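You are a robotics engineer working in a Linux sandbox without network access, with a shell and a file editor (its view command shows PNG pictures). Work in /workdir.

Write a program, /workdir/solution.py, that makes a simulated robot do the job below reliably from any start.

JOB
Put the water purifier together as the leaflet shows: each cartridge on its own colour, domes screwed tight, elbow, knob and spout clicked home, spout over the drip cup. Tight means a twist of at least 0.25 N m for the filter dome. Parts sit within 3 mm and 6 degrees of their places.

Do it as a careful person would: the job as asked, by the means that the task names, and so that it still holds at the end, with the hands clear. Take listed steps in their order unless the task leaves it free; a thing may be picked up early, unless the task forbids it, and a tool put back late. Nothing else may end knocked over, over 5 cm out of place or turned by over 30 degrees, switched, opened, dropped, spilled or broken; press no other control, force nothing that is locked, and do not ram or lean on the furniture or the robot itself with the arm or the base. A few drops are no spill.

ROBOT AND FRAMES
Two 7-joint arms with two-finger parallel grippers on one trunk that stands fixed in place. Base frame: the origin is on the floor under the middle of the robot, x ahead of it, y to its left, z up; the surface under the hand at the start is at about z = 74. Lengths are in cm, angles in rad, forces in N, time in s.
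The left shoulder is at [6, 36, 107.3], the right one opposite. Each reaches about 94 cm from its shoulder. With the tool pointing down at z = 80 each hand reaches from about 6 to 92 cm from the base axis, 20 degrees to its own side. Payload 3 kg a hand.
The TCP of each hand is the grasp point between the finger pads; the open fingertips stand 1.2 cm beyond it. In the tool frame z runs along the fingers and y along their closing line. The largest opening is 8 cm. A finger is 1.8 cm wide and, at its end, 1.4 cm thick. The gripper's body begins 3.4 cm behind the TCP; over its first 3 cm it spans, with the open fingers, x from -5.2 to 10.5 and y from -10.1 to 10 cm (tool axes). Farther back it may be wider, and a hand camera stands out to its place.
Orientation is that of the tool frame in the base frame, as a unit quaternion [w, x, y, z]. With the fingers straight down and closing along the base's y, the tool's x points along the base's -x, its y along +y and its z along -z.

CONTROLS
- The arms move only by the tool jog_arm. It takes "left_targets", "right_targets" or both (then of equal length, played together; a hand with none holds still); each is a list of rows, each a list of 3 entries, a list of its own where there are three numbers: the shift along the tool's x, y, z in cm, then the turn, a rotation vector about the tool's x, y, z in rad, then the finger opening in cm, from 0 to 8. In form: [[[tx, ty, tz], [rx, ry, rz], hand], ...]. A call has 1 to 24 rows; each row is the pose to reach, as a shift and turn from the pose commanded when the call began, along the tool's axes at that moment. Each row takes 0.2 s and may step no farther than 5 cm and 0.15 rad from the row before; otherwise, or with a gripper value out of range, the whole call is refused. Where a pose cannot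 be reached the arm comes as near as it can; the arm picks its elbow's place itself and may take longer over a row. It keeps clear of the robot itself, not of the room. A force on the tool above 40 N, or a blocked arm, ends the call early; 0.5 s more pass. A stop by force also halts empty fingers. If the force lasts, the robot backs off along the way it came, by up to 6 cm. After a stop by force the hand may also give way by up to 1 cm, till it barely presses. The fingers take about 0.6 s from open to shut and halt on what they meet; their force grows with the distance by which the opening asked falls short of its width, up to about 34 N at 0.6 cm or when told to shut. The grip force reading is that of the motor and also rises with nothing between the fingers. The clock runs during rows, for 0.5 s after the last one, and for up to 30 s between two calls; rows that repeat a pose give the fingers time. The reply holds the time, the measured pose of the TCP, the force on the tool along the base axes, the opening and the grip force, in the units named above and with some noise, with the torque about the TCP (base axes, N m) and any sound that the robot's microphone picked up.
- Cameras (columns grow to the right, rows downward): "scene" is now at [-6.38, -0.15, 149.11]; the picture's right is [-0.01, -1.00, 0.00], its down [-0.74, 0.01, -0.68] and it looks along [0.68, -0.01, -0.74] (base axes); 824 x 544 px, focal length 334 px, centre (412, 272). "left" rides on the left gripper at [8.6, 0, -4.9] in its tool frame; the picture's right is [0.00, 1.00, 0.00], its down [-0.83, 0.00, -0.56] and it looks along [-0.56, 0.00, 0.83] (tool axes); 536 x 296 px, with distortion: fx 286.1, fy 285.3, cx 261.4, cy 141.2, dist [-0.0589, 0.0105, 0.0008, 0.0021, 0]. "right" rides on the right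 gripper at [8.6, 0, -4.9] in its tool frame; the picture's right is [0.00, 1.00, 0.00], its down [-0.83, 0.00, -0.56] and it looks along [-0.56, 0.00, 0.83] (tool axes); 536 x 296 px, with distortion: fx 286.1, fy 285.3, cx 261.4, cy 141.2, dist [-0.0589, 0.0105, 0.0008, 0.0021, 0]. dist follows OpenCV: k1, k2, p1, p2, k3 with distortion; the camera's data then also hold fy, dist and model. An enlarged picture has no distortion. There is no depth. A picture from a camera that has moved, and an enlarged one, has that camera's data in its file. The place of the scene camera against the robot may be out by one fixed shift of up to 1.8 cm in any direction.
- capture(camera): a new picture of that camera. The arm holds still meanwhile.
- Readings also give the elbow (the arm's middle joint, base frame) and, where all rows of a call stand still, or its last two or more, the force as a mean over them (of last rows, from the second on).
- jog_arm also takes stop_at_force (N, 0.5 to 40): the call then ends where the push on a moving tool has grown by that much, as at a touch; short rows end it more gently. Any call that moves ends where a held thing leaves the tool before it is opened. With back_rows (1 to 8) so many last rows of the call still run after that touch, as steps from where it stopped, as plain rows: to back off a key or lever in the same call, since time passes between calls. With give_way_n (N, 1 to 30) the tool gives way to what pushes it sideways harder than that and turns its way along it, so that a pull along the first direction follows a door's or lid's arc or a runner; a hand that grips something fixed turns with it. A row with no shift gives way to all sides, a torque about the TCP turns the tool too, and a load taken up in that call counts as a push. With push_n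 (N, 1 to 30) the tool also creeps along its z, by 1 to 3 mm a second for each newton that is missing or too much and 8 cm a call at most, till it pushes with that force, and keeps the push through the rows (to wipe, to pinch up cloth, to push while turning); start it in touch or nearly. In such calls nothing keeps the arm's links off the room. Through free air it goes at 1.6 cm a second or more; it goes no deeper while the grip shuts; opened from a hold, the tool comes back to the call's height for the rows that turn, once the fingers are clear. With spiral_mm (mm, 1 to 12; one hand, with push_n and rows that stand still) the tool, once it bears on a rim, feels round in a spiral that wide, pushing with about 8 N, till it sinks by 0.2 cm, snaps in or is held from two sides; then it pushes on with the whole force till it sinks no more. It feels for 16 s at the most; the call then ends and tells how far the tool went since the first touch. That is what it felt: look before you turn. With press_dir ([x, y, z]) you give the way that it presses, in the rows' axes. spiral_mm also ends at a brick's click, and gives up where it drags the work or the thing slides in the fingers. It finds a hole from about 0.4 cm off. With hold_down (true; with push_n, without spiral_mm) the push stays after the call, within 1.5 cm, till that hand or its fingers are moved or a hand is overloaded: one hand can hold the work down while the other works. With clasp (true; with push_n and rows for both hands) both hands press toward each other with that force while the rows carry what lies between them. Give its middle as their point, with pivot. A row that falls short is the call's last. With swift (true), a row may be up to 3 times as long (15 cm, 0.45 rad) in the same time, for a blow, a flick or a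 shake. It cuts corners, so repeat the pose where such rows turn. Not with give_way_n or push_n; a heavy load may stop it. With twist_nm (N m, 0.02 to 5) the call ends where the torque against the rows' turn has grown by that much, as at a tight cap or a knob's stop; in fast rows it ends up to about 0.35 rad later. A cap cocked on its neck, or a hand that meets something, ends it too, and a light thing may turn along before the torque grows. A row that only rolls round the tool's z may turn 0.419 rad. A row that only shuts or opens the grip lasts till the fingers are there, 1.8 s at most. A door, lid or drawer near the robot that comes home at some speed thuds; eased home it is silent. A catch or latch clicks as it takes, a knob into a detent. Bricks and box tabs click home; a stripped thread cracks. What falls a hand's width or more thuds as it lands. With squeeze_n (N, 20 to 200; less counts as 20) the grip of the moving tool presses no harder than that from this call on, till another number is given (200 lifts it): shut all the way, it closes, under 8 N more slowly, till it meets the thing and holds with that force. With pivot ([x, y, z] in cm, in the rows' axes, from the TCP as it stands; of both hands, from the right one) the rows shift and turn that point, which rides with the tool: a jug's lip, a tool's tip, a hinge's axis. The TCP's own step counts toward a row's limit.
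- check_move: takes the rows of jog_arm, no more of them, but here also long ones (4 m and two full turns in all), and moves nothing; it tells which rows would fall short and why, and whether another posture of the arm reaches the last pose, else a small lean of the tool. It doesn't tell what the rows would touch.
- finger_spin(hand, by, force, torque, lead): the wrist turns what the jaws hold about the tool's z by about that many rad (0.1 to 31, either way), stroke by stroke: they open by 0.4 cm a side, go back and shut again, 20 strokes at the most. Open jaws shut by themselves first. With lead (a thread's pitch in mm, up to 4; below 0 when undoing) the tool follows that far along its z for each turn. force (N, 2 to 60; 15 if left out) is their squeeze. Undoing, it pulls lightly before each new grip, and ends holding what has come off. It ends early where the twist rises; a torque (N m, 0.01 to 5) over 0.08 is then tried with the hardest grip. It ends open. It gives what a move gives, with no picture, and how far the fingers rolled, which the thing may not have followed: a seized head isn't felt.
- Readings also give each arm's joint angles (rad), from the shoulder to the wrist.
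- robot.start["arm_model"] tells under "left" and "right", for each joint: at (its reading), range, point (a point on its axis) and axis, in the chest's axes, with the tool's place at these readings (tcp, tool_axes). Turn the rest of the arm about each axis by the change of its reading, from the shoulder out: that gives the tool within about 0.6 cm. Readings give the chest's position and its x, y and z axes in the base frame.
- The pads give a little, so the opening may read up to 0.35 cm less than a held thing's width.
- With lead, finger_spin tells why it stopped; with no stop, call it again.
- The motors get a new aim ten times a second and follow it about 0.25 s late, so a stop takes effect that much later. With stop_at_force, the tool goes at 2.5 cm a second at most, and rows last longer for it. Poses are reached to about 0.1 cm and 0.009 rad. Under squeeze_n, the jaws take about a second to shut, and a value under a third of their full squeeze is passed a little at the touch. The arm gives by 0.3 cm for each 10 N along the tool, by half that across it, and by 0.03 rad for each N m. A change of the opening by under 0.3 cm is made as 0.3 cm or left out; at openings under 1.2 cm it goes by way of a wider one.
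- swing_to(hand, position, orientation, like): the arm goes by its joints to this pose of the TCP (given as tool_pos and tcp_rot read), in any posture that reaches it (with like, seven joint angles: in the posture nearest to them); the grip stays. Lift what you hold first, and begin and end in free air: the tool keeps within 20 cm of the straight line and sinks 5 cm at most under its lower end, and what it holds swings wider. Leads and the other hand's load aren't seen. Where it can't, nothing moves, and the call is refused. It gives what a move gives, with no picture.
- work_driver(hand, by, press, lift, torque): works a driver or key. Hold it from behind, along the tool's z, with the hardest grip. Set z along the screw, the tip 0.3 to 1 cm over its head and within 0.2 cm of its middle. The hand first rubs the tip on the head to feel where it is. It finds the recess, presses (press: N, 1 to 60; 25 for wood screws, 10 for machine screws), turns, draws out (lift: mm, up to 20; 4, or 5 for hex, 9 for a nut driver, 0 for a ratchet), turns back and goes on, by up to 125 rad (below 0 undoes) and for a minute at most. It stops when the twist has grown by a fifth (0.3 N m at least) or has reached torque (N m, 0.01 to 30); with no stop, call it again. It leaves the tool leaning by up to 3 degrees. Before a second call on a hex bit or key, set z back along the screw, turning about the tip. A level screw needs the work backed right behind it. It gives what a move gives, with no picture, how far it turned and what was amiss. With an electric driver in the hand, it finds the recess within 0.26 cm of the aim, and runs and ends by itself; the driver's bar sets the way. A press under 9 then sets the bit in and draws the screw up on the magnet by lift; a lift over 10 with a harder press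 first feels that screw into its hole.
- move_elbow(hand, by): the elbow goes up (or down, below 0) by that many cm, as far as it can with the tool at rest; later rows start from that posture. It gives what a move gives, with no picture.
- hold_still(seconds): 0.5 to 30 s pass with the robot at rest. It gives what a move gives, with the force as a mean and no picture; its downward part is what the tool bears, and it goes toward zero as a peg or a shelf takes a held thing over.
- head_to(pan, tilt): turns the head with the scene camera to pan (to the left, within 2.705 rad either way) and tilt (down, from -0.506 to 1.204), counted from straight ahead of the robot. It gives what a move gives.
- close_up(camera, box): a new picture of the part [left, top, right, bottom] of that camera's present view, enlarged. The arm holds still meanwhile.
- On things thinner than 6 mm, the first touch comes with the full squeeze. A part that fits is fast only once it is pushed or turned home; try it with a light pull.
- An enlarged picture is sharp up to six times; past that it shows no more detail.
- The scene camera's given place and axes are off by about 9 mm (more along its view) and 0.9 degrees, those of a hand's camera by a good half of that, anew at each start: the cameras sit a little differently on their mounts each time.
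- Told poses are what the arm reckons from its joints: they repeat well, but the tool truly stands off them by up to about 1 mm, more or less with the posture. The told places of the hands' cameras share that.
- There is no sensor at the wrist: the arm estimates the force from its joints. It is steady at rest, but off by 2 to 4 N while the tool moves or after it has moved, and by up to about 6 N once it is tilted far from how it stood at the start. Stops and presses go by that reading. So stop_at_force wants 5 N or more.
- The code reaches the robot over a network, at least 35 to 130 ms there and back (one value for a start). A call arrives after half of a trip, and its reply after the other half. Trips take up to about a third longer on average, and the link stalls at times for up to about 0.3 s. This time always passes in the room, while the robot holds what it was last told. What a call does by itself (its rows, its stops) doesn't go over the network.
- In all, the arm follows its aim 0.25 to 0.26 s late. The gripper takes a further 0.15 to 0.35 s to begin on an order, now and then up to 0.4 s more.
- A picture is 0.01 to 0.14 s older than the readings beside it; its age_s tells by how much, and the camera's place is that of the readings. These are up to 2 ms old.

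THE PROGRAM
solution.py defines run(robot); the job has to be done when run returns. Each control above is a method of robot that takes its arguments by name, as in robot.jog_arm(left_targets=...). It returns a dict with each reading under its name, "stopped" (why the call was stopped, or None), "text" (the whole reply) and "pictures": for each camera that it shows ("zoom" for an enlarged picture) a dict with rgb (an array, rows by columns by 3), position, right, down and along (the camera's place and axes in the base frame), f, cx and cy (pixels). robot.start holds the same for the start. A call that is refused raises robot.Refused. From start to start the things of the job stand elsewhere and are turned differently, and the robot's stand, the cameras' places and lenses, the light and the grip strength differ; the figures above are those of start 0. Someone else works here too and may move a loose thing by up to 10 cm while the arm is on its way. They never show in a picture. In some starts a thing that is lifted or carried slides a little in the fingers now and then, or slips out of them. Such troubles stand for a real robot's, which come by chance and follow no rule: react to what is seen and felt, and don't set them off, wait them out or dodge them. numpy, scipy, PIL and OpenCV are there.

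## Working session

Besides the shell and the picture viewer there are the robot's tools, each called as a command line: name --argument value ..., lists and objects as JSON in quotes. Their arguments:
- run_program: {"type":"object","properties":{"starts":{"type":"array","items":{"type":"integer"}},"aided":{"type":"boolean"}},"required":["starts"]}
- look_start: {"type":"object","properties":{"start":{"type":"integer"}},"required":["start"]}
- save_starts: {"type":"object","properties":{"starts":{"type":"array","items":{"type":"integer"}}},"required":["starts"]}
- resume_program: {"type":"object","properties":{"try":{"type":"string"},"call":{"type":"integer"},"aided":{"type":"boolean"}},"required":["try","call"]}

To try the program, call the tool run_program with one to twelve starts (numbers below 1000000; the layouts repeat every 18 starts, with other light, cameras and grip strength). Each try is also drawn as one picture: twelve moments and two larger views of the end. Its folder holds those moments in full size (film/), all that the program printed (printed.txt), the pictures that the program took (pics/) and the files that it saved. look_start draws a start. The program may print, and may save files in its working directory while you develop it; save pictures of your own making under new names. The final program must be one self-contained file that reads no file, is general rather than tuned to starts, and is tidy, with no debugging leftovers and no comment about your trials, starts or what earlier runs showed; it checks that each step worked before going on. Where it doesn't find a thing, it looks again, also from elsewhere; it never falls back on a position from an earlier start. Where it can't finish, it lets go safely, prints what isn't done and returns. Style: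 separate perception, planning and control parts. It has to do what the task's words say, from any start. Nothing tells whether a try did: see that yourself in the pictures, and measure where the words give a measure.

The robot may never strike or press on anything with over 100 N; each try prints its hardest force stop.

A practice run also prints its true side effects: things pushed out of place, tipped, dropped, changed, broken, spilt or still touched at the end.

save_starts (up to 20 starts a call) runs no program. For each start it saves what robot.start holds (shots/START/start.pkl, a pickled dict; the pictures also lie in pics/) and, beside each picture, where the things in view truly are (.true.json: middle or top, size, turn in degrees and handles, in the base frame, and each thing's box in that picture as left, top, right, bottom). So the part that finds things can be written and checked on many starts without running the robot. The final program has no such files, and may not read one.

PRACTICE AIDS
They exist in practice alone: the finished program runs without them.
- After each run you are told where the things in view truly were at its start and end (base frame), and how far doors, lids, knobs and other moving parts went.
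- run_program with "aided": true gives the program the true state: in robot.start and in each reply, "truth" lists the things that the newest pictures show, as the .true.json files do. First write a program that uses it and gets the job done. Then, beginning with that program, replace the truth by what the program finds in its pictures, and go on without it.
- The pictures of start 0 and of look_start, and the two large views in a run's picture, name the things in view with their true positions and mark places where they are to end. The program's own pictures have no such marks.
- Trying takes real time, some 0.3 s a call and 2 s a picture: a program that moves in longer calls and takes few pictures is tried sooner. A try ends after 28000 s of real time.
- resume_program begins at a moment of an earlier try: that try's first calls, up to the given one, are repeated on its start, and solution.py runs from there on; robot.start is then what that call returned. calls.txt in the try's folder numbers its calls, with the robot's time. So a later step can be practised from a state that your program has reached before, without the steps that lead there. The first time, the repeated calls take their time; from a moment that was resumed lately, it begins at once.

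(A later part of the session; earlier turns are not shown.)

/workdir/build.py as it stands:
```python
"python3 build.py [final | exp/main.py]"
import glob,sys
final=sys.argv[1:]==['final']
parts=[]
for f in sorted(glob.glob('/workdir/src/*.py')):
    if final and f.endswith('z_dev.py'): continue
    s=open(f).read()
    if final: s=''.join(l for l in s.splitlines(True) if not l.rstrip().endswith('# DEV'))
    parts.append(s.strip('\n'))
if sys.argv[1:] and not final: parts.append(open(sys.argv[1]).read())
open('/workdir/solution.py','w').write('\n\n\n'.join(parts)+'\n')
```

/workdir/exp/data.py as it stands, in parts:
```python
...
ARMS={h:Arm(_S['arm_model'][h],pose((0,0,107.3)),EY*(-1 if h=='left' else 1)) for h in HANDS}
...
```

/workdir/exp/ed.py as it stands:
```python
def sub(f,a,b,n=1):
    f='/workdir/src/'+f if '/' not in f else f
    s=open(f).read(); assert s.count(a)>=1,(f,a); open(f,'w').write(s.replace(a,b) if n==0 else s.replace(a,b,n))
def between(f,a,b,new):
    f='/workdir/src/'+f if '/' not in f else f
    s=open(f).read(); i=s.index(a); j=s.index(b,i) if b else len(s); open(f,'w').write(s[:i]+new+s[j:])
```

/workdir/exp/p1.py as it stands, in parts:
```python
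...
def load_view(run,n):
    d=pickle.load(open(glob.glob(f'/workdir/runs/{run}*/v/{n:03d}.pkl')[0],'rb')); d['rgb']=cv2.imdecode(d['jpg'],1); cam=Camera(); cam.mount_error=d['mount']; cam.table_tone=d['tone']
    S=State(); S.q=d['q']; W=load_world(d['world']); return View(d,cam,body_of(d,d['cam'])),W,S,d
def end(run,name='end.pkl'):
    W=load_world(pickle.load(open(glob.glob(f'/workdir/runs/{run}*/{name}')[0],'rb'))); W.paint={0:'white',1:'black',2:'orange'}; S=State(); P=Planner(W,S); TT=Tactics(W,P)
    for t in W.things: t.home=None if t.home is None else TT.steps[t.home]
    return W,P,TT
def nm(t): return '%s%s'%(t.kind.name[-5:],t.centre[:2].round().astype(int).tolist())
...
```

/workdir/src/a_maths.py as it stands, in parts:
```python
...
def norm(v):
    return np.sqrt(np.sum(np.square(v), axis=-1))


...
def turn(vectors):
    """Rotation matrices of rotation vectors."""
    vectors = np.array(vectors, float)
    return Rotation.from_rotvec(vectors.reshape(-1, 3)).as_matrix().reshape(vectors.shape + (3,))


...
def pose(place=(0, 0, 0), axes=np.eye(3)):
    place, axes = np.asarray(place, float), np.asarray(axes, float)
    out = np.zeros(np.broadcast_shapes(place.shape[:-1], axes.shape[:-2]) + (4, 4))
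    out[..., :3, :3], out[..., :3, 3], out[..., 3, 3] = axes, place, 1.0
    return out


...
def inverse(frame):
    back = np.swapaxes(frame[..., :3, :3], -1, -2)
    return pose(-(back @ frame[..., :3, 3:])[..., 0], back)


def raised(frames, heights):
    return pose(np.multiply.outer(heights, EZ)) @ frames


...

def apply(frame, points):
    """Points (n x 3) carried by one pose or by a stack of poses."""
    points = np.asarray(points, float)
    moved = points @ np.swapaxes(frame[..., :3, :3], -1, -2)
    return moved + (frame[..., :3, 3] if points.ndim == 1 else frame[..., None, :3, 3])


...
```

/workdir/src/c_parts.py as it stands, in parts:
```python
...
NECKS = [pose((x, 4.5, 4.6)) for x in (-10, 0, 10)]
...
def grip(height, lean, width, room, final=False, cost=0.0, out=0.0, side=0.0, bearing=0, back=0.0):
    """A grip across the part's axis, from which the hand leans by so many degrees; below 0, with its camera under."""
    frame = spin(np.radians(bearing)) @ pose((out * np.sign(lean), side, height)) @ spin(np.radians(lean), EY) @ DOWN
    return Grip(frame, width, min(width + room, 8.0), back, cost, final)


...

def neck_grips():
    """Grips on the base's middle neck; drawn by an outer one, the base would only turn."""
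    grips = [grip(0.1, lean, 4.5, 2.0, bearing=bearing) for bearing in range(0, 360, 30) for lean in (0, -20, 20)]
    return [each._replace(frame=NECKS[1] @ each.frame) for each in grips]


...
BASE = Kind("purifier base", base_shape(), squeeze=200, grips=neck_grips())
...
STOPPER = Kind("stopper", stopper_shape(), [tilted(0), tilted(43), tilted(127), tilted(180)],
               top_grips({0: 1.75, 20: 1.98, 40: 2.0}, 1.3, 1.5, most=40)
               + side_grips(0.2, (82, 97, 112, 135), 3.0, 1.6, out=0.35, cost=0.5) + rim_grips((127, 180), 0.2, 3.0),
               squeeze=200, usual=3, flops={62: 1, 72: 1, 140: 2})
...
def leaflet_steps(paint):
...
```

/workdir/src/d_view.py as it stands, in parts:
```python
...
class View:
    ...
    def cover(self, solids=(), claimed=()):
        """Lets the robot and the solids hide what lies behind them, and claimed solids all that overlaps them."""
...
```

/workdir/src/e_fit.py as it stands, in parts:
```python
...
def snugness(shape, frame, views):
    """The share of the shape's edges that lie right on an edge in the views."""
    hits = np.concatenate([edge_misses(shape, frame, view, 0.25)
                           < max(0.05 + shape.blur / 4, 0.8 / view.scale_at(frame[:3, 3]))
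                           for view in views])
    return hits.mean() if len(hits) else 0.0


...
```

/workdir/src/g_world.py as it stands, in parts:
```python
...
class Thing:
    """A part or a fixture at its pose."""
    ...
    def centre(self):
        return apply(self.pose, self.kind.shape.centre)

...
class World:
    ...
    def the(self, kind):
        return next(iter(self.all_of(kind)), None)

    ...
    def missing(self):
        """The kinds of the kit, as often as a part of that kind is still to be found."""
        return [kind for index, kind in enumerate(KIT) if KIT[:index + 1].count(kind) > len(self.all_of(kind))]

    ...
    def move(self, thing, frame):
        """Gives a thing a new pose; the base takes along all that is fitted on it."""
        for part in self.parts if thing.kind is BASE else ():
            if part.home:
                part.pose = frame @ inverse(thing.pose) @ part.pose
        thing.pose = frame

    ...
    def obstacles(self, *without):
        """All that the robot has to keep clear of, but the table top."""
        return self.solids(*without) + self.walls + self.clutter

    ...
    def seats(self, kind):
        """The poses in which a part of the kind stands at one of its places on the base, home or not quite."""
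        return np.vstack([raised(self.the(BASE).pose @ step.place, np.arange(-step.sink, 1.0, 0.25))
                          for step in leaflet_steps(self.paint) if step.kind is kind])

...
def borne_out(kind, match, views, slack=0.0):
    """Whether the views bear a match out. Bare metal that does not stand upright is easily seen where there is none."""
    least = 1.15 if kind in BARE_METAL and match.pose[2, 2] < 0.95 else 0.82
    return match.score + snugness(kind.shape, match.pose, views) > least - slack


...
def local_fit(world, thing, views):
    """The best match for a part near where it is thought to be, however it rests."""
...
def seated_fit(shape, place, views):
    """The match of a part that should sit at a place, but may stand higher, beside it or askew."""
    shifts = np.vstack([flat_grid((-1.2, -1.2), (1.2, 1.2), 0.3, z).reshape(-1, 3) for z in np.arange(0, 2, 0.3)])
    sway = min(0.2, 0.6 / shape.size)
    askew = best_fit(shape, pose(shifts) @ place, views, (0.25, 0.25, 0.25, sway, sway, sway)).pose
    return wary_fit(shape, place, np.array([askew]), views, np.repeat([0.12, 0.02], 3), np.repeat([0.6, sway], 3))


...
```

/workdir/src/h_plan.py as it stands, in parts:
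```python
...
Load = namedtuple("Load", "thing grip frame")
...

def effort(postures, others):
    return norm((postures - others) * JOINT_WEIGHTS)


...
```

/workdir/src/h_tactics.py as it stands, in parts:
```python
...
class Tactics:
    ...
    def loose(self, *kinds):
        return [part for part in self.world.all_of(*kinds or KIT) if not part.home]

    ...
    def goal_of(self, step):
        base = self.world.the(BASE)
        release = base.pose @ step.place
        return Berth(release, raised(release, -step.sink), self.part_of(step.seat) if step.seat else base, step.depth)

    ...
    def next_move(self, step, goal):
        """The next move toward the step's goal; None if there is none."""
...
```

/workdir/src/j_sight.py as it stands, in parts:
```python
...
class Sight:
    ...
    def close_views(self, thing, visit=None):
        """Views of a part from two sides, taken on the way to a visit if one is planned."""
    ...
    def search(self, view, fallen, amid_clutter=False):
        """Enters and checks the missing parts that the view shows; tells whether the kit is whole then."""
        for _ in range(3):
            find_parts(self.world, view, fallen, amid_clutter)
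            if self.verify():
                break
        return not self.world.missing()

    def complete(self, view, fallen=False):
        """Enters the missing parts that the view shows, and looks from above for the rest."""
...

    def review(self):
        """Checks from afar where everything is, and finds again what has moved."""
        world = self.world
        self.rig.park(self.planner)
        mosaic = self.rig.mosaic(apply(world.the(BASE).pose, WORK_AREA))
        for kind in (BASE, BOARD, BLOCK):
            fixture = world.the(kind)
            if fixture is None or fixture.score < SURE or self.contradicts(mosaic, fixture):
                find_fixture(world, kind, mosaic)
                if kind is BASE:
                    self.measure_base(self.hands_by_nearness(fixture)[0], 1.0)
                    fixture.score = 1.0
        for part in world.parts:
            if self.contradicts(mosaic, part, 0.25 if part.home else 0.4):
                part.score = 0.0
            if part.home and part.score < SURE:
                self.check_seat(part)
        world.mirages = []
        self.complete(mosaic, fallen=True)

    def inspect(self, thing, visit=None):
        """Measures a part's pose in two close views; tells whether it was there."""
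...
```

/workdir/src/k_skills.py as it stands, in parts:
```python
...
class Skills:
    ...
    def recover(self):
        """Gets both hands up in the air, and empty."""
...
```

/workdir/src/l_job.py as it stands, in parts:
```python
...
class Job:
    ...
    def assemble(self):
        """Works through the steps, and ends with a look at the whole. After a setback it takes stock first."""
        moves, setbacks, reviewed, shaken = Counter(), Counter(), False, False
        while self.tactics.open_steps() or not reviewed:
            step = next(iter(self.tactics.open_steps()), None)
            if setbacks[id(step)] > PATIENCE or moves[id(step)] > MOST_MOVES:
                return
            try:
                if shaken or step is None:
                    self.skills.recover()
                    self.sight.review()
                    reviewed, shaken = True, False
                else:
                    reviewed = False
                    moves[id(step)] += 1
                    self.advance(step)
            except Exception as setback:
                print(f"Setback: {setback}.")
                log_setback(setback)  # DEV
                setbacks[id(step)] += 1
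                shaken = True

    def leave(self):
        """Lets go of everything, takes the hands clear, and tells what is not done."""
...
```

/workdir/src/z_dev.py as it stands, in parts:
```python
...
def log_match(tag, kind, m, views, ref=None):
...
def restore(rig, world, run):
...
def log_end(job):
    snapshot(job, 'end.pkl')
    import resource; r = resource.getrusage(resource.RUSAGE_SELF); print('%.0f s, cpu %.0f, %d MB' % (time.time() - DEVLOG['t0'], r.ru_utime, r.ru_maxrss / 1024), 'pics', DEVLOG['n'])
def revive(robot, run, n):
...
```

```bash
cd /workdir; for f in g_world h_tactics a_maths c_parts; do cp exp/old/src_ctx14/$f.py src/$f.py; done; ./exp/t <<'EOF'
from ed import *
sub('c_parts.py','''def neck_grips():
    grips = [grip(0.1, lean, 4.5, 2.0, bearing=bearing) for bearing in range(0, 360, 30) for lean in (0, -20, 20)]
    return [each._replace(frame=neck @ each.frame) for neck in NECKS for each in grips]
''','''def neck_grips():
    """Grips on the base's middle neck; drawn by an outer one, the base would only turn."""
    grips = [grip(0.1, lean, 4.5, 2.0, bearing=bearing) for bearing in range(0, 360, 30) for lean in (0, -20, 20)]
    return [each._replace(frame=NECKS[1] @ each.frame) for each in grips]
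''')
s=open('/workdir/exp/old/src_ctx14/h_plan.py').read(); i=s.index('def raised('); j=s.index('def effort(')
sub('a_maths.py','def apply(',s[i:j]+'def apply(')
sub('j_sight.py','''    def review(self):
        """Checks from afar where everything is, and finds again what has moved."""''','''    def search_seat(self, step):
        """Enters the step's missing part if it stands in its seat, where it cannot be made out from afar."""
        part = Thing(step.kind, raised(self.world.the(BASE).pose @ step.place, 0.3))
        if step.kind in self.world.missing() and self.inspect(part):
            self.world.things.append(part)

    def review(self, step):
        """Checks from afar where everything is, and finds again what has moved during the step, if there is one."""''')
sub('j_sight.py','''        world.mirages = []
        self.complete(''','''        world.mirages = []
        if step and not self.search(mosaic, fallen=True):
            self.search_seat(step)
        self.complete(''')
sub('l_job.py','self.sight.review()','self.sight.review(step)')
EOF
python3 build.py
cat > exp/seats.py <<'EOF'
"search_seat on recorded check views: occupied and empty seats"
from p1 import *
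import re
for run in sys.argv[1:]:
    s='';e=''
    for n,name in re.findall(r'check #(\d+) ([a-z ]+?) [\d.]+ sh',open(f'/workdir/runs/{run}/log.txt').read()):
        n=int(n); L=[load_view(run,k) for k in (n-2,n-1)]; W=L[1][1]; steps=leaflet_steps({0:'white',1:'black',2:'orange'}); all_=list(W.things)
        t=max([t for t in all_ if t.home is not None],key=lambda t:t.home); k=t.home
        if t.kind.name!=name or k in (0,2,3,5,6,8,9,11): continue
        def look(step):
            part=Thing(step.kind,raised(W.the(BASE).pose@step.place,.3)); vs=[l[0].cover(W.obstacles()) for l in L]; m=local_fit(W,part,vs)
            return '%s:%s%.2f'%(step.kind.name[-4:].strip(),'Y' if borne_out(step.kind,m,vs) else 'n',m.score+snugness(step.kind.shape,m.pose,vs)),m
        W.things=[x for x in all_ if x is not t]; a,m=look(steps[k]); s+=' %s/%.1f'%(a,norm(apply(m.pose,t.kind.shape.centre)-t.centre)); W.things=all_
        for j in {1:[4,2,12,14],4:[7],7:[10],12:[13,14],14:[15,16]}.get(k,[]): e+=' '+look(steps[j])[0]
    print(run[9:],'FULL',s,'\n    EMPTY',e,flush=True)
EOF
cd exp; export OMP_NUM_THREADS=1 OPENBLAS_NUM_THREADS=1; (timeout 550 python3 seats.py 037_start89 037_start99 042_start144 041_start138 041_start137 > /tmp/a.txt 2>&1 &) ; timeout 550 python3 seats.py 041_start109 040_start127 037_start86 042_start143 041_start134 > /tmp/b.txt 2>&1; sleep 15; cat /tmp/a.txt /tmp/b.txt | cut -c1-200
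```

```text
89 FULL  ring:Y1.38/0.1 idge:Y1.50/0.1 pper:Y1.57/0.1 dome:Y1.35/0.1 knob:Y0.84/0.2 lbow:Y1.33/0.0 cup:Y1.51/0.1 grid:Y1.39/0.1 pout:Y1.63/0.0 
    EMPTY  idge:n0.58 ring:n0.68 knob:n0.73 cup:n0.71 pper:n0.65 dome:n0.54 lbow:n0.76 cup:n0.51 grid:Y0.87 pout:n1.05
99 FULL  ring:Y1.27/0.1 idge:Y1.39/0.1 pper:Y1.60/0.0 dome:Y1.14/0.0 knob:Y1.00/0.2 lbow:Y1.19/0.1 cup:Y1.46/0.1 grid:Y1.40/0.1 pout:Y1.69/0.2 
    EMPTY  idge:n0.61 ring:n0.72 knob:Y1.16 cup:n0.79 pper:n0.17 dome:n0.53 lbow:n0.42 cup:n0.63 grid:n0.79 pout:n0.97
144 FULL  ring:Y1.48/0.1 idge:Y1.47/0.0 pper:Y1.57/0.1 dome:Y1.03/0.2 knob:Y0.87/0.2 lbow:Y1.56/0.1 cup:Y1.49/0.2 grid:Y1.58/0.1 pout:Y1.59/0.1 
    EMPTY  idge:n0.42 ring:n0.62 knob:n0.14 cup:n0.74 pper:n0.73 dome:n0.37 lbow:n0.57 cup:n0.45 grid:Y0.83 pout:n0.77
138 FULL  ring:Y1.34/0.0 idge:Y1.44/0.1 pper:Y1.53/0.1 dome:n0.64/0.6 knob:Y1.03/0.3 lbow:Y1.48/0.1 cup:Y1.45/0.1 grid:Y1.03/0.1 pout:Y1.63/0.1 
    EMPTY  idge:n0.56 ring:n0.81 knob:n0.77 cup:n0.72 pper:Y1.03 dome:n0.57 lbow:n0.81 cup:Y0.86 grid:Y0.84 pout:n1.04
137 FULL  ring:Y1.33/0.1 idge:Y1.58/0.1 pper:Y1.60/0.1 dome:Y1.27/0.1 knob:Y1.28/0.1 lbow:Y1.46/0.1 cup:Y1.48/0.0 grid:Y1.42/0.2 pout:Y1.67/0.0 
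    EMPTY  idge:n0.63 ring:n0.44 knob:n0.82 cup:Y1.00 pper:n0.57 dome:n0.54 lbow:n0.53 cup:n0.56 grid:n0.80 pout:Y1.21
109 FULL  ring:Y1.38/0.1 idge:Y1.59/0.1 pper:Y1.56/0.1 dome:Y1.17/0.1 knob:Y1.13/0.2 lbow:Y1.43/0.1 cup:Y1.42/0.1 grid:Y1.58/0.1 pout:Y1.60/0.1 
    EMPTY  idge:n0.47 ring:n0.16 knob:n0.17 cup:n0.68 pper:n0.73 dome:n0.49 lbow:n0.58 cup:n0.80 grid:Y0.85 pout:n0.91
127 FULL  ring:Y1.42/0.1 idge:Y1.36/0.0 pper:Y1.53/0.1 dome:Y1.08/0.1 knob:n0.82/0.2 lbow:Y1.36/0.1 cup:Y1.30/0.1 grid:Y1.42/0.2 pout:Y1.59/0.2 
    EMPTY  idge:n0.49 ring:Y0.91 knob:Y1.18 cup:n0.45 pper:n0.70 dome:n0.54 lbow:Y1.25 cup:n0.63 grid:Y0.89 pout:n1.07
86 FULL  ring:Y1.26/0.0 idge:Y1.63/0.1 pper:Y1.62/0.1 dome:Y1.18/0.1 knob:Y1.31/0.1 lbow:Y1.32/0.1 cup:Y1.38/0.1 grid:Y1.60/0.1 pout:Y1.62/0.1 
    EMPTY  idge:n0.36 ring:n0.16 knob:n0.17 cup:Y0.95 pper:n0.44 dome:n0.42 lbow:n0.68 cup:n0.68 grid:n0.65 pout:n0.91
143 FULL  ring:Y1.26/0.1 idge:Y1.50/0.1 pper:Y1.57/0.1 dome:Y1.33/0.1 knob:Y1.01/0.2 lbow:Y1.22/0.1 cup:Y1.40/0.0 grid:Y1.60/0.2 pout:Y1.60/0.1 
    EMPTY  idge:n0.43 ring:Y0.87 knob:n0.36 cup:n0.53 pper:n0.64 dome:n0.58 lbow:Y0.83 cup:n0.77 grid:n0.75 pout:n0.89
134 FULL  ring:Y1.32/0.1 idge:Y1.36/0.1 pper:Y1.60/0.0 dome:Y1.26/0.0 knob:Y0.99/0.2 lbow:Y1.51/0.1 cup:Y1.46/0.1 grid:Y1.64/0.1 pout:Y1.58/0.1 
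    EMPTY  idge:n0.65 ring:n0.59 knob:n0.17 cup:n0.64 pper:n0.26 dome:n0.45 lbow:n0.59 cup:n0.55 grid:n0.79 pout:n0.89
```

```bash
cd /workdir; ./exp/t <<'EOF'
from ed import *
between('j_sight.py','''        part = Thing(step.kind, raised(''','    def review(','''        place = self.world.the(BASE).pose @ step.place
        views = self.close_views(Thing(step.kind, place))
        match = seated_fit(step.kind.shape, place, views)
        log_match("in seat", step.kind, match, views, place)  # DEV
        if borne_out(step.kind, match, views, -0.3):
            self.world.things.append(Thing(step.kind, match.pose))

''')
sub('j_sight.py','''        if step and not self.search(mosaic, fallen=True):
''','''        if step and not self.search(mosaic, fallen=True) and step.kind in world.missing():
''')
between('/workdir/exp/seats.py','            part=Thing','        W.things=[x','''            vs=[l[0].cover(W.obstacles()) for l in L]; m=seated_fit(step.kind.shape,W.the(BASE).pose@raised(step.place,-step.sink),vs)
            return '%s:%s%d+%d'%(step.kind.name[-4:].strip(),'Y' if borne_out(step.kind,m,vs,-.3) else 'n',100*m.score,100*snugness(step.kind.shape,m.pose,vs)) if m.share>.4 else '-',m
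''')
EOF
python3 build.py; cd exp; export OMP_NUM_THREADS=1 OPENBLAS_NUM_THREADS=1; (timeout 550 python3 seats.py 037_start89 037_start99 042_start144 041_start138 041_start137 > /tmp/a.txt 2>&1 &) ; timeout 550 python3 seats.py 041_start109 040_start127 037_start86 042_start143 041_start134 > /tmp/b.txt 2>&1; sleep 15; cat /tmp/a.txt /tmp/b.txt | cut -c1-200
```

```text
89 FULL  ring:Y53+78/0.1 idge:Y65+83/0.1 pper:Y83+73/0.1 dome:Y50+81/0.1 knob:Y46+90/0.1 lbow:Y61+72/0.0 cup:Y66+84/0.1 grid:Y66+73/0.1 pout:Y71+91/0.0 
    EMPTY  idge:n3+37 - - - pper:n3+45 dome:n11+40 lbow:n39+66 cup:n15+41 grid:n37+48 pout:n15+69
99 FULL  ring:Y52+77/0.1 idge:Y61+75/0.1 pper:Y82+77/0.0 dome:Y46+69/0.0 knob:Y53+77/0.1 lbow:Y55+64/0.1 cup:Y65+79/0.1 grid:Y52+71/0.1 pout:Y75+92/0.1 
    EMPTY  idge:n3+10 - - cup:n11+32 pper:n8+46 dome:n11+43 lbow:n6+27 - grid:n32+30 pout:n31+75
144 FULL  ring:Y55+87/0.1 idge:Y67+79/0.1 pper:Y78+77/0.1 dome:Y51+71/0.1 knob:Y48+74/0.1 lbow:Y66+89/0.1 cup:Y67+83/0.2 grid:Y71+85/0.1 pout:Y69+90/0.1 
    EMPTY  idge:n3+25 - - - pper:n5+45 dome:n9+28 - cup:n7+24 grid:n41+44 pout:n15+43
138 FULL  ring:Y56+82/0.1 idge:Y59+83/0.1 pper:Y79+75/0.1 dome:n33+77/0.1 knob:n45+60/0.3 lbow:Y68+77/0.1 cup:Y59+86/0.1 grid:n34+43/0.1 pout:Y71+90/0.1 
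    EMPTY  idge:n2+40 - - cup:n15+47 pper:n6+44 dome:n9+37 lbow:n11+29 cup:n26+63 grid:n22+43 -
137 FULL  ring:Y47+81/0.1 idge:Y69+85/0.1 pper:Y81+81/0.1 dome:Y50+75/0.1 knob:Y54+73/0.1 lbow:Y66+83/0.1 cup:Y64+83/0.1 grid:Y65+74/0.1 pout:Y75+92/0.1 
    EMPTY  idge:n4+30 ring:n10+51 - cup:n13+51 pper:n2+42 dome:n7+37 lbow:n7+35 - grid:n39+49 pout:n17+68
109 FULL  ring:Y54+81/0.1 idge:Y70+88/0.1 pper:Y83+70/0.1 dome:Y42+75/0.1 knob:Y43+76/0.1 lbow:Y66+75/0.1 cup:Y62+79/0.1 grid:Y70+85/0.1 pout:Y70+90/0.1 
    EMPTY  idge:n3+33 - - cup:n13+27 pper:n5+48 dome:n12+35 lbow:n10+22 cup:n21+36 grid:n37+44 pout:n21+63
127 FULL  ring:Y55+87/0.1 idge:Y61+79/0.1 pper:Y81+70/0.1 dome:n38+72/0.1 knob:Y51+65/0.0 lbow:Y68+72/0.1 cup:Y61+61/0.1 grid:Y65+75/0.2 pout:Y71+90/0.1 
    EMPTY  idge:n5+33 - - - pper:n6+47 dome:n14+35 - cup:n11+30 grid:n34+48 pout:n18+67
86 FULL  ring:Y56+79/0.1 idge:Y72+85/0.1 pper:Y83+78/0.1 dome:Y43+75/0.1 knob:Y50+86/0.1 lbow:Y64+71/0.1 cup:Y59+79/0.0 grid:Y71+88/0.1 pout:Y71+90/0.1 
    EMPTY  idge:n2+18 - - cup:n22+49 pper:n2+19 dome:n9+31 lbow:n30+54 cup:n10+32 grid:n39+40 pout:n14+47
143 FULL  ring:Y52+70/0.1 idge:Y67+81/0.1 pper:Y82+76/0.1 dome:Y48+71/0.0 knob:Y51+78/0.1 lbow:Y58+62/0.1 cup:Y62+75/0.0 grid:Y71+88/0.2 pout:Y70+88/0.1 
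    EMPTY  idge:n2+17 - knob:n4+25 cup:n7+29 pper:n1+28 dome:n9+36 lbow:n9+29 cup:n21+65 grid:n37+35 pout:n18+46
134 FULL  ring:Y52+81/0.1 idge:Y63+81/0.2 pper:Y82+76/0.0 dome:Y47+79/0.0 knob:Y59+81/0.2 lbow:Y66+83/0.1 cup:Y66+78/0.1 grid:Y73+90/0.1 pout:Y69+89/0.1 
    EMPTY  idge:n4+24 ring:n9+65 - - pper:n6+43 dome:n10+35 lbow:n5+27 - grid:n37+40 pout:n13+41
```

```bash
cd /workdir; cat > exp/main_res.py <<'EOF'
def run(robot):
    job = revive(robot, '048_start209', 45); W, TT = job.world, job.tactics
    restore(job.rig, W, '048_start209')
    for step in TT.steps[:7]:
        t = min(TT.loose(step.kind), key=lambda t: t.centre[0]); t.pose = TT.goal_of(step).rest; t.home = step
    t = min(TT.loose(STOPPER), key=lambda t: t.centre[0]); job.rig.busy_hand = 'right'; job.rig.openings['right'] = 0.0
    job.rig.loads['right'] = Load(t, STOPPER.grips[3], inverse(STOPPER.grips[3].frame))
    TT.steps = TT.steps[:9]; TT.endangered = lambda part: False
    job.skills.recover(); job.sight.review(TT.steps[7])
    try: job.assemble()
    finally: job.leave(); log_end(job)
EOF
python3 build.py exp/main_res.py; cd exp; export OMP_NUM_THREADS=1 OPENBLAS_NUM_THREADS=1; ./t <<'EOF'
from p1 import *
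for r in ['048_start206','036_start98','041_start134','034_start62','042_start144','034_start54']:
    W,P,TT=end(r,'world.pkl'); step=TT.steps[0]; s=''
    for k in range(6):
        goal=TT.goal_of(step); m=TT.next_move(step,goal)
        if m.berth is goal: break
        s+=' %s:%s:%s'%(m.skill,nm(m.thing),m.visit.hand)+('%.1f'%norm((m.berth.rest-m.thing.pose)[:3,3])); W.move(m.thing,m.berth.rest)
    print(r,s,[float(min(round(norm((a.shoulder-(W.the(BASE).pose@k)[:3,3])[:2]),1) for a in ARMS.values())) for k in NECKS],flush=True)
EOF
```

```text
048_start206  carry:opper[62, -8]:left61.4 haul: base[73, 4]:right3.4 [69.7, 75.7, 77.0]
036_start98  carry:opper[62, -8]:left60.9 haul: base[73, 4]:right3.4 carry: dome[69, -19]:right55.3 carry: dome[78, -18]:left57.9 carry:p cup[90, -15]:right17.0 [69.8, 75.8, 77.0]
041_start134  carry:opper[62, -8]:left61.0 haul: base[73, 4]:right3.5 carry: dome[69, -19]:right55.1 carry: dome[78, -18]:left60.5 carry:p cup[90, -15]:right17.3 [69.8, 75.7, 77.0]
034_start62  carry:opper[62, -8]:left60.8 haul: base[73, 4]:right3.4 [69.9, 75.8, 77.0]
042_start144  haul: base[73, -6]:right1.0 [76.0, 77.0, 75.2]
034_start54  haul: base[73, -6]:right1.0 [76.1, 77.0, 75.2]
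```

resume_program --try "047_start209" --call 344 --aided true

```text
start 209: the program ran to its end; ended at 580 s after 100 calls; force stops 0; side effects: none; picture: runs/049_start209/film.png
truly, at the start (base frame, cm): purifier base middle [72.8, -22.3, 77.1], turned -100.0 degrees; sealing ring middle [57.2, -4.1, 75.7], turned -96.0 degrees; sediment cartridge middle [66.1, 16.2, 78.2], turned 61.0 degrees; cartridge stopper middle [52.7, -40.8, 75.8], turned 17.0 degrees; sealing ring middle [56.4, -11.6, 75.7], turned -96.0 degrees; carbon cartridge middle [72.8, -3.0, 78.2], turned 82.0 degrees; cartridge stopper middle [48.3, -9.6, 75.3], turned 44.0 degrees; sealing ring middle [55.7, -19.1, 75.7], turned -96.0 degrees; mineral cartridge middle [55.9, 4.2, 78.2], turned 1.0 degrees; cartridge stopper middle [75.4, -55.0, 75.3], turned 140.0 degrees; drip cup middle [48.4, -51.8, 74.9], turned -156.0 degrees; drip grid middle [68.7, -50.5, 75.1], turned -30.0 degrees; filter dome middle [67.7, -42.0, 80.2], turned -100.0 degrees; filter dome middle [90.6, -52.2, 76.7], turned 8.0 degrees; filter dome middle [79.5, -47.8, 80.2], turned -123.0 degrees; hose elbow middle [75.7, 11.9, 75.0], turned 83.0 degrees
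truly, at the end (base frame, cm): purifier base middle [72.8, -22.3, 77.1], turned -100.0 degrees; sealing ring middle [77.4, -23.2, 77.0], turned -131.0 degrees; sediment cartridge middle [79.0, -13.3, 82.8], turned 37.0 degrees; cartridge stopper middle [77.4, -23.2, 87.5], turned -22.0 degrees; sealing ring middle [79.0, -13.3, 77.0], turned -101.0 degrees; carbon cartridge middle [77.4, -23.2, 82.8], turned 72.0 degrees; cartridge stopper middle [79.0, -13.3, 87.4], turned 153.0 degrees; sealing ring middle [75.6, -33.0, 77.0], turned -72.0 degrees; mineral cartridge middle [75.6, -33.0, 82.8], turned -69.0 degrees; cartridge stopper middle [75.6, -32.9, 87.4], turned -147.0 degrees; drip cup middle [48.4, -51.8, 74.9], turned -156.0 degrees; drip grid middle [68.7, -50.5, 75.1], turned -30.0 degrees; filter dome middle [67.7, -42.0, 80.2], turned -100.0 degrees; filter dome middle [90.6, -52.2, 76.7], turned 8.0 degrees; filter dome middle [79.5, -47.8, 80.2], turned -123.0 degrees; hose elbow middle [75.7, 11.9, 75.0], turned 83.0 degrees
The purifier is put together.
1067 s, cpu 12, 225 MB pics 32
```

```bash
cd /workdir; grep -v "    jog_a\|    swing\|glance" runs/049_start209/log.txt | cut -c1-170 | head -40; grep -A12 "PLAN" runs/049_start209/log.txt | head -16 | cut -c1-150
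```

```text
 835 find #1 stopper 0.14 sh0.31 sn0.32 e0239069 [74.87, 12.53, 75.28] tilt 126 
 835 find #1 stopper 0.15 sh0.12 sn0.70 e7300848 [76.0, 12.0, 75.28] tilt 129 
 835 find #1 stopper 0.15 sh0.21 sn0.71 e0070439 [75.87, 11.66, 75.26] tilt 44 
 848 in seat #3 stopper 0.81 sh1.00 sn0.84 e9987999 [77.54, -23.38, 87.54] tilt 9 moved [0.28, -0.25, 0.13, 8.31, 4.36, -0.57]
 854 inspect #5 stopper 0.80 sh1.00 sn0.78 e9887999 [77.53, -23.37, 87.55] tilt 10 
 856 PLAN stopper | stopper 1.5 right grip 1 lean 11 carry goal clock 497.3
 881 in hand #9 stopper 0.41 sh0.64 sn0.85 e9787959 [-0.65, 0.01, 1.56] tilt 163 moved [-0.08, 0.01, -0.01, 0.17, 3.14, 0.05]
 890 in hand #12 stopper 0.39 sh0.64 sn0.81 e8686859 [-0.65, -0.01, 1.61] tilt 164 moved [-0.0, -0.03, 0.05, -0.23, 0.64, -0.07]
 891 seat #13 purifier base 0.32 sh0.61 sn0.73 e6777849 [72.96, -22.45, 77.1] tilt 0 moved [0.14, -0.08, -0.0, 0.0, -0.0, 0.02]
 900 left 1.64 [0.07 0.08]
 904 in hand #14 stopper 0.41 sh0.65 sn0.89 e8797959 [-0.68, -0.01, 1.61] tilt 165 moved [-0.02, 0.0, 0.01, -0.13, 0.94, -0.03]
 905 seat #15 purifier base 0.34 sh0.60 sn0.78 e7887849 [72.98, -22.45, 77.1] tilt 0 moved [0.02, -0.0, -0.0, 0.0, -0.0, 0.02]
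 934 left -0.10 [0. 0.]
 934 home True left -0.10
 946 seat #18 purifier base 0.27 sh0.47 sn0.90 e9589839 [72.96, -22.41, 77.1] tilt 0 moved [-0.02, 0.04, -0.0, 0.0, -0.0, -0.0]
 947 check #18 stopper 0.81 sh1.00 sn0.75 e9888999 [77.47, -23.27, 87.35] tilt 0 moved [-0.05, -0.2, -0.06, -0.01, 0.27, -0.0]
 960 inspect #20 stopper 0.81 sh1.00 sn0.90 e9999999 [75.38, -55.14, 75.31] tilt 0 
 962 PLAN stopper | stopper 3.7 right grip 0 lean 0 carry goal clock 537.1
 983 in hand #24 stopper 0.33 sh0.71 sn0.84 e8864949 [0.02, -0.03, 1.54] tilt 180 moved [0.02, -0.03, 0.1, -0.02, 0.35, -0.0]
 994 in hand #27 stopper 0.33 sh0.68 sn0.84 e9865949 [-0.03, -0.0, 1.57] tilt 179 moved [-0.05, 0.03, 0.03, 0.31, 0.43, -0.0]
 996 seat #28 purifier base 0.20 sh0.33 sn0.83 e0077739 [72.95, -22.49, 77.1] tilt 0 moved [-0.01, -0.08, -0.0, -0.0, 0.0, -0.01]
1005 left 0.30 [ 0.04 -0.01]
1030 home True left -0.20
1046 seat #31 purifier base 0.26 sh0.42 sn0.85 e9909939 [72.98, -22.5, 77.1] tilt 0 moved [0.02, -0.01, -0.0, 0.0, -0.0, 0.0]
1046 check #31 stopper 0.74 sh1.00 sn0.87 e9999989 [75.62, -33.08, 87.31] tilt 0 moved [-0.11, 0.03, -0.1, -0.14, 0.28, 0.0]
 856 PLAN stopper | stopper 1.5 right grip 1 lean 11 carry goal clock 497.3
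 858     jog_a r 2  [77.59, -23.35, 93.79] F [1.1, 0.5, -1.1] w 1.3 M 0.16 
 859 glance #7 stopper 0.79 sh1.00 sn0.74 e9897899 [77.54, -23.43, 87.55] tilt 9 moved [0.0, -0.06, -0.0, -0.54, -0.1, 0.03]
 862     jog_a r 1  [77.61, -23.29, 93.65] F [1.0, 1.4, -1.3] w 2.81 M 0.12 
 862 glance #8 stopper 0.76 sh1.00 sn0.78 e9897999 [77.54, -23.42, 87.53] tilt 9 moved [0.0, -0.05, -0.01, -0.39, -0.12, 0.02]
 868     jog_a r 12 {'stop_at_force': 8.0} [77.69, -23.54, 89.18] F [2.4, 1.6, -2.0] w 2.81 M 0.15 
 874     jog_a r 2 {'squeeze_n': 200} [77.67, -23.56, 89.17] F [1.5, 1.8, -1.4] w 1.19 M 0.21 
 878     jog_a r 3  [77.65, -23.61, 90.69] F [1.8, 0.9, -1.8] w 1.19 M -0.02 
 880     jog_a r 2  [77.64, -23.64, 95.18] F [2.1, 1.9, -2.7] w 1.19 M 0.06 
 881 in hand #9 stopper 0.41 sh0.64 sn0.85 e9787959 [-0.65, 0.01, 1.56] tilt 163 moved [-0.08, 0.01, -0.01, 0.17, 3.14, 0.05]
 885     jog_a r 1  [77.4, -23.27, 95.2] F [2.0, 1.2, -1.9] w 1.19 M -0.02 
 886 glance #11 purifier base 0.39 sh0.66 sn0.71 e8968859 [72.94, -22.43, 77.03] tilt 0 moved [0.12, -0.06, -0.07, 0.13, -0.16, 0.01]
 889     jog_a r 3  [77.36, -23.26, 91.53] F [0.8, 0.3, -2.9] w 1.19 M 0.22 
--
 962 PLAN stopper | stopper 3.7 right grip 0 lean 0 carry goal clock 537.1
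 964     jog_a r 4  [74.4, -53.89, 93.46] F [2.4, 0.4, -1.7] w 2.77 M -0.02 
```

```bash
cd /workdir; python3 build.py
```

```text
(no output)
```

run_program --starts '[152,162,158,159,160,161]' --aided true

```text
start 152: the program ran to its end; ended at 2893 s after 1262 calls; force stops 0; side effects: wp dome0 on the floor; picture: runs/050_start152/film.png
truly, at the start (base frame, cm): purifier base middle [73.2, 3.8, 77.1], turned -76.0 degrees; sealing ring middle [51.0, 12.5, 75.7], turned -76.0 degrees; sediment cartridge middle [61.5, 22.4, 78.2], turned 112.0 degrees; cartridge stopper middle [56.3, -9.2, 76.1], turned -76.0 degrees; sealing ring middle [52.8, 5.2, 75.7], turned -76.0 degrees; carbon cartridge middle [53.3, 25.8, 78.2], turned -19.0 degrees; cartridge stopper middle [61.7, -8.0, 75.3], turned -166.0 degrees; sealing ring middle [54.5, -2.1, 75.7], turned -76.0 degrees; mineral cartridge middle [51.8, 36.9, 78.2], turned -67.0 degrees; cartridge stopper middle [72.5, -29.5, 75.3], turned 68.0 degrees; drip cup middle [89.6, -14.9, 74.9], turned 38.0 degrees; drip grid middle [60.7, -33.9, 75.1], turned -59.0 degrees; filter dome middle [68.6, -19.3, 80.2], turned -88.0 degrees; filter dome middle [78.0, -18.2, 80.2], turned -84.0 degrees; filter dome middle [82.3, -29.1, 76.7], turned 144.0 degrees; hose elbow middle [45.1, 19.8, 75.0], turned 86.0 degrees
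truly, at the end (base frame, cm): purifier base middle [70.5, 3.1, 77.1], turned -78.0 degrees; sealing ring middle [77.0, -5.7, 77.0], turned -124.0 degrees; sediment cartridge middle [72.8, 13.9, 82.8], turned 82.0 degrees; sealing ring middle [72.9, 13.9, 77.0], turned -48.0 degrees; carbon cartridge middle [74.8, 4.0, 82.8], turned -57.0 degrees; sealing ring middle [75.0, 4.1, 77.0], turned -79.0 degrees; mineral cartridge middle [77.0, -5.8, 82.8], turned 76.0 degrees; cartridge stopper middle [77.0, -5.8, 87.4], turned 144.0 degrees; drip cup middle [89.6, -14.9, 74.9], turned 38.0 degrees; drip grid middle [60.7, -33.9, 75.1], turned -59.0 degrees; filter dome middle [72.9, 13.8, 83.5], turned -45.0 degrees; filter dome middle [75.0, 4.0, 83.5], turned 162.0 degrees; hose elbow middle [45.1, 19.8, 75.0], turned 86.0 degrees; curved spout middle [65.5, 35.6, 75.3], turned 27.0 degrees; tap knob middle [48.9, -17.3, 75.0], turned 106.0 degrees
Setback: the left hand did not get where it should (stopped in row 1 (left hand): the held thing left the tool; the commanded pose is now the measured one).
Setback: no filter dome can be seen.
Setback: no filter dome can be seen.
Setback: no filter dome can be seen.
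Setback: no filter dome can be seen.
Setback: no filter dome can be seen.
Setback: no filter dome can be seen.
Setback: no filter dome can be seen.
Setback: no filter dome can be seen.
Not fitted: filter dome, knob, hose elbow, drip cup, drip grid, spout.
5740 s, cpu 1225, 436 MB pics 425

start 162: the program ran to its end; ended at 1585 s after 1011 calls; force stops 0; side effects: none; picture: runs/050_start162/film.png
truly, at the start (base frame, cm): purifier base middle [73.1, -6.0, 77.1], turned -80.0 degrees; sealing ring middle [49.5, -4.0, 75.7], turned -77.0 degrees; sediment cartridge middle [46.7, 11.9, 78.2], turned -172.0 degrees; cartridge stopper middle [60.4, -24.0, 75.2], turned 4.0 degrees; sealing ring middle [51.1, -11.4, 75.7], turned -77.0 degrees; carbon cartridge middle [72.1, 24.7, 78.2], turned 114.0 degrees; cartridge stopper middle [55.1, -41.7, 75.9], turned -144.0 degrees; sealing ring middle [52.8, -18.7, 75.7], turned -77.0 degrees; mineral cartridge middle [52.5, 19.3, 78.2], turned 111.0 degrees; cartridge stopper middle [76.6, -33.1, 75.3], turned 139.0 degrees; drip cup middle [82.1, -41.0, 74.9], turned -83.0 degrees; drip grid middle [69.6, -38.9, 75.1], turned 124.0 degrees; filter dome middle [65.7, -29.4, 80.2], turned -81.0 degrees; filter dome middle [74.9, -26.2, 80.2], turned -86.0 degrees; filter dome middle [92.5, -29.8, 76.7], turned -101.0 degrees; hose elbow middle [63.4, 11.5, 75.0], turned 76.0 degrees
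truly, at the end (base frame, cm): purifier base middle [72.6, -6.2, 77.1], turned -81.0 degrees; sediment cartridge middle [75.6, 4.2, 82.8], turned 137.0 degrees; carbon cartridge middle [77.1, -5.5, 82.8], turned 97.0 degrees; mineral cartridge middle [78.6, -15.4, 82.8], turned 56.0 degrees; drip cup middle [68.1, -11.0, 77.7], turned 2.0 degrees; drip grid middle [68.1, -11.0, 79.1], turned -171.0 degrees; filter dome middle [77.1, -5.5, 83.5], turned 43.0 degrees; filter dome middle [75.6, 4.4, 83.5], turned 9.0 degrees; filter dome middle [78.7, -15.4, 83.5], turned 124.0 degrees; hose elbow middle [65.6, 5.2, 79.3], turned -81.0 degrees; curved spout middle [68.7, -15.4, 83.2], turned -80.0 degrees; tap knob middle [66.8, -2.6, 78.2], turned 67.0 degrees
The purifier is put together.
3676 s, cpu 232, 418 MB pics 358

start 158: the program ran to its end; ended at 1750 s after 1147 calls; force stops 0; side effects: none; picture: runs/050_start158/film.png
truly, at the start (base frame, cm): purifier base middle [60.3, -23.7, 77.1], turned -92.0 degrees; sealing ring middle [41.6, -8.2, 75.7], turned -99.0 degrees; sediment cartridge middle [46.9, 4.9, 78.2], turned -107.0 degrees; cartridge stopper middle [44.8, -30.8, 75.2], turned 77.0 degrees; sealing ring middle [40.4, -15.6, 75.7], turned -99.0 degrees; carbon cartridge middle [58.1, -1.2, 78.2], turned -8.0 degrees; cartridge stopper middle [32.6, -16.6, 75.3], turned -4.0 degrees; sealing ring middle [39.2, -23.0, 75.7], turned -99.0 degrees; mineral cartridge middle [49.1, 11.6, 78.2], turned 112.0 degrees; cartridge stopper middle [63.0, -44.4, 75.3], turned -166.0 degrees; drip cup middle [29.1, -54.6, 74.9], turned -14.0 degrees; drip grid middle [36.0, -55.2, 75.1], turned -99.0 degrees; filter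 dome middle [44.0, -52.7, 76.7], turned -31.0 degrees; filter dome middle [54.7, -55.3, 76.7], turned -161.0 degrees; filter dome middle [71.7, -51.7, 76.7], turned 125.0 degrees; hose elbow middle [56.0, 8.2, 75.0], turned -36.0 degrees
truly, at the end (base frame, cm): purifier base middle [60.2, -23.7, 77.1], turned -92.0 degrees; sediment cartridge middle [65.1, -13.9, 82.8], turned -153.0 degrees; carbon cartridge middle [64.7, -23.9, 82.8], turned -46.0 degrees; mineral cartridge middle [64.5, -33.7, 82.8], turned 58.0 degrees; drip cup middle [54.8, -27.4, 77.7], turned 12.0 degrees; drip grid middle [54.9, -27.5, 79.1], turned -3.0 degrees; filter dome middle [64.5, -33.8, 83.5], turned -54.0 degrees; filter dome middle [65.1, -13.8, 83.5], turned -55.0 degrees; filter dome middle [64.8, -23.8, 83.5], turned 32.0 degrees; hose elbow middle [55.4, -11.1, 79.3], turned -91.0 degrees; curved spout middle [54.7, -31.9, 83.2], turned -92.0 degrees; tap knob middle [55.2, -19.0, 78.2], turned 169.0 degrees
Setback: the right hand was stopped on its way: stopped in row 8 (right hand): the held thing left the tool; the commanded pose is now the measured one.
Setback: the filter dome has moved.
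Setback: the right hand was stopped on its way: stopped in row 17 (right hand): the held thing left the tool; the commanded pose is now the measured one.
The purifier is put together.
4081 s, cpu 338, 458 MB pics 386

start 159: the program ran to its end; ended at 1580 s after 1074 calls; force stops 0; side effects: none; picture: runs/050_start159/film.png
truly, at the start (base frame, cm): purifier base middle [57.7, -25.3, 77.1], turned -97.0 degrees; sealing ring middle [38.2, -10.3, 75.7], turned -94.0 degrees; sediment cartridge middle [33.7, 0.0, 78.2], turned -7.0 degrees; sealing ring middle [37.7, -17.7, 75.7], turned -94.0 degrees; carbon cartridge middle [42.8, 3.5, 78.2], turned 79.0 degrees; cartridge stopper middle [42.2, -42.6, 75.2], turned 45.0 degrees; sealing ring middle [37.2, -25.2, 75.7], turned -94.0 degrees; mineral cartridge middle [47.6, 11.7, 78.2], turned -60.0 degrees; cartridge stopper middle [61.2, -48.7, 75.3], turned 155.0 degrees; drip cup middle [46.9, -51.9, 74.9], turned -88.0 degrees; drip grid middle [36.1, -59.4, 75.1], turned -92.0 degrees; filter dome middle [53.6, -61.6, 76.7], turned 90.0 degrees; filter dome middle [52.3, -44.9, 80.2], turned -95.0 degrees; filter dome middle [70.6, -56.2, 76.7], turned -98.0 degrees; hose elbow middle [75.2, 5.1, 75.0], turned -146.0 degrees; curved spout middle [64.7, 9.0, 75.6], turned -44.0 degrees
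truly, at the end (base frame, cm): purifier base middle [57.5, -25.3, 77.1], turned -97.0 degrees; sediment cartridge middle [63.1, -16.0, 82.8], turned -61.0 degrees; carbon cartridge middle [62.0, -25.9, 82.8], turned 83.0 degrees; mineral cartridge middle [60.8, -35.8, 82.8], turned -154.0 degrees; drip cup middle [51.9, -28.7, 77.7], turned -89.0 degrees; drip grid middle [51.8, -28.7, 79.1], turned -7.0 degrees; filter dome middle [60.9, -35.8, 83.5], turned 98.0 degrees; filter dome middle [63.2, -15.9, 83.5], turned -52.0 degrees; filter dome middle [62.1, -25.8, 83.5], turned 31.0 degrees; hose elbow middle [53.7, -12.4, 79.3], turned -97.0 degrees; curved spout middle [51.4, -33.1, 83.2], turned -97.0 degrees; tap knob middle [52.8, -20.3, 78.2], turned 60.0 degrees
Setback: the filter dome is not where it was.
Setback: the hose elbow is not home.
The purifier is put together.
3724 s, cpu 230, 400 MB pics 369

start 160: the program ran to its end; ended at 1903 s after 1131 calls; force stops 0; side effects: none; picture: runs/050_start160/film.png
truly, at the start (base frame, cm): purifier base middle [65.0, -16.1, 77.1], turned -88.0 degrees; sealing ring middle [47.9, -3.7, 75.7], turned -87.0 degrees; sediment cartridge middle [47.3, 5.0, 78.2], turned -24.0 degrees; cartridge stopper middle [44.1, -31.0, 75.3], turned -57.0 degrees; sealing ring middle [48.4, -11.2, 75.7], turned -87.0 degrees; carbon cartridge middle [80.8, -13.3, 78.2], turned 76.0 degrees; cartridge stopper middle [62.1, -51.6, 75.3], turned 148.0 degrees; sealing ring middle [48.8, -18.7, 75.7], turned -87.0 degrees; mineral cartridge middle [46.0, 11.4, 78.2], turned -12.0 degrees; cartridge stopper middle [81.2, -25.9, 75.3], turned -152.0 degrees; drip cup middle [47.1, -51.0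, 74.9], turned -128.0 degrees; drip grid middle [69.8, -51.9, 75.1], turned -160.0 degrees; filter dome middle [64.4, -37.3, 76.7], turned 89.0 degrees; filter dome middle [76.4, -39.9, 76.7], turned -11.0 degrees; filter dome middle [89.8, -42.1, 76.7], turned -119.0 degrees; hose elbow middle [63.3, 1.4, 75.0], turned 27.0 degrees
truly, at the end (base frame, cm): purifier base middle [65.1, -16.1, 77.1], turned -88.0 degrees; sediment cartridge middle [69.3, -6.1, 82.8], turned -67.0 degrees; sealing ring middle [69.3, -6.1, 77.0], turned -108.0 degrees; carbon cartridge middle [69.6, -16.0, 82.8], turned 32.0 degrees; mineral cartridge middle [69.9, -26.0, 82.8], turned -71.0 degrees; cartridge stopper middle [69.6, -16.0, 87.4], turned -140.0 degrees; drip cup middle [59.9, -20.3, 77.7], turned -24.0 degrees; drip grid middle [59.9, -20.3, 79.1], turned -74.0 degrees; filter dome middle [69.7, -16.0, 83.5], turned 45.0 degrees; filter dome middle [69.4, -6.0, 83.5], turned 131.0 degrees; filter dome middle [70.0, -26.0, 83.5], turned -80.0 degrees; hose elbow middle [59.5, -3.9, 79.3], turned -89.0 degrees; curved spout middle [60.2, -24.8, 83.2], turned -89.0 degrees; tap knob middle [59.7, -11.8, 78.2], turned 73.0 degrees
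Setback: the right hand was stopped on its way: stopped in row 9 (right hand): the held thing left the tool; the commanded pose is now the measured one.
Setback: the hose elbow does not come along.
The purifier is put together.
4501 s, cpu 485, 454 MB pics 369

start 161: the program ran to its end; ended at 1693 s after 1089 calls; force stops 0; side effects: none; picture: runs/050_start161/film.png
truly, at the start (base frame, cm): purifier base middle [68.5, -20.9, 77.1], turned -93.0 degrees; sealing ring middle [50.9, -8.0, 75.7], turned -92.0 degrees; sediment cartridge middle [52.9, 2.3, 78.2], turned -173.0 degrees; cartridge stopper middle [43.3, -33.2, 75.3], turned 175.0 degrees; sealing ring middle [50.6, -15.5, 75.7], turned -92.0 degrees; carbon cartridge middle [86.3, 10.3, 78.2], turned -29.0 degrees; cartridge stopper middle [44.3, -8.2, 75.3], turned 26.0 degrees; sealing ring middle [50.3, -23.0, 75.7], turned -92.0 degrees; mineral cartridge middle [45.1, 2.9, 78.2], turned -42.0 degrees; cartridge stopper middle [40.7, -38.3, 75.3], turned 122.0 degrees; drip cup middle [59.9, -42.6, 74.9], turned 138.0 degrees; drip grid middle [45.5, -55.6, 75.1], turned 149.0 degrees; filter dome middle [77.8, -55.6, 76.7], turned -38.0 degrees; filter dome middle [71.8, -43.6, 76.7], turned 87.0 degrees; filter dome middle [68.8, -53.6, 76.7], turned -54.0 degrees; hose elbow middle [52.7, 9.7, 75.0], turned 103.0 degrees
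truly, at the end (base frame, cm): purifier base middle [68.5, -20.9, 77.1], turned -93.0 degrees; sealing ring middle [73.0, -21.1, 77.0], turned -100.0 degrees; sediment cartridge middle [73.5, -11.1, 82.8], turned -176.0 degrees; sealing ring middle [72.5, -31.1, 77.0], turned -124.0 degrees; carbon cartridge middle [73.0, -21.1, 82.8], turned -111.0 degrees; cartridge stopper middle [73.0, -21.1, 87.4], turned -140.0 degrees; sealing ring middle [73.6, -11.2, 77.0], turned -124.0 degrees; mineral cartridge middle [72.5, -31.1, 82.8], turned -94.0 degrees; drip cup middle [63.1, -24.6, 77.7], turned 117.0 degrees; drip grid middle [63.0, -24.6, 79.1], turned -108.0 degrees; filter dome middle [72.5, -31.1, 83.5], turned 83.0 degrees; filter dome middle [73.6, -11.1, 83.5], turned 157.0 degrees; filter dome middle [73.1, -21.1, 83.5], turned 109.0 degrees; hose elbow middle [64.0, -8.2, 79.3], turned -93.0 degrees; curved spout middle [62.8, -29.0, 83.2], turned -94.0 degrees; tap knob middle [63.6, -16.1, 78.2], turned -133.0 degrees
The purifier is put together.
3936 s, cpu 256, 463 MB pics 367
```

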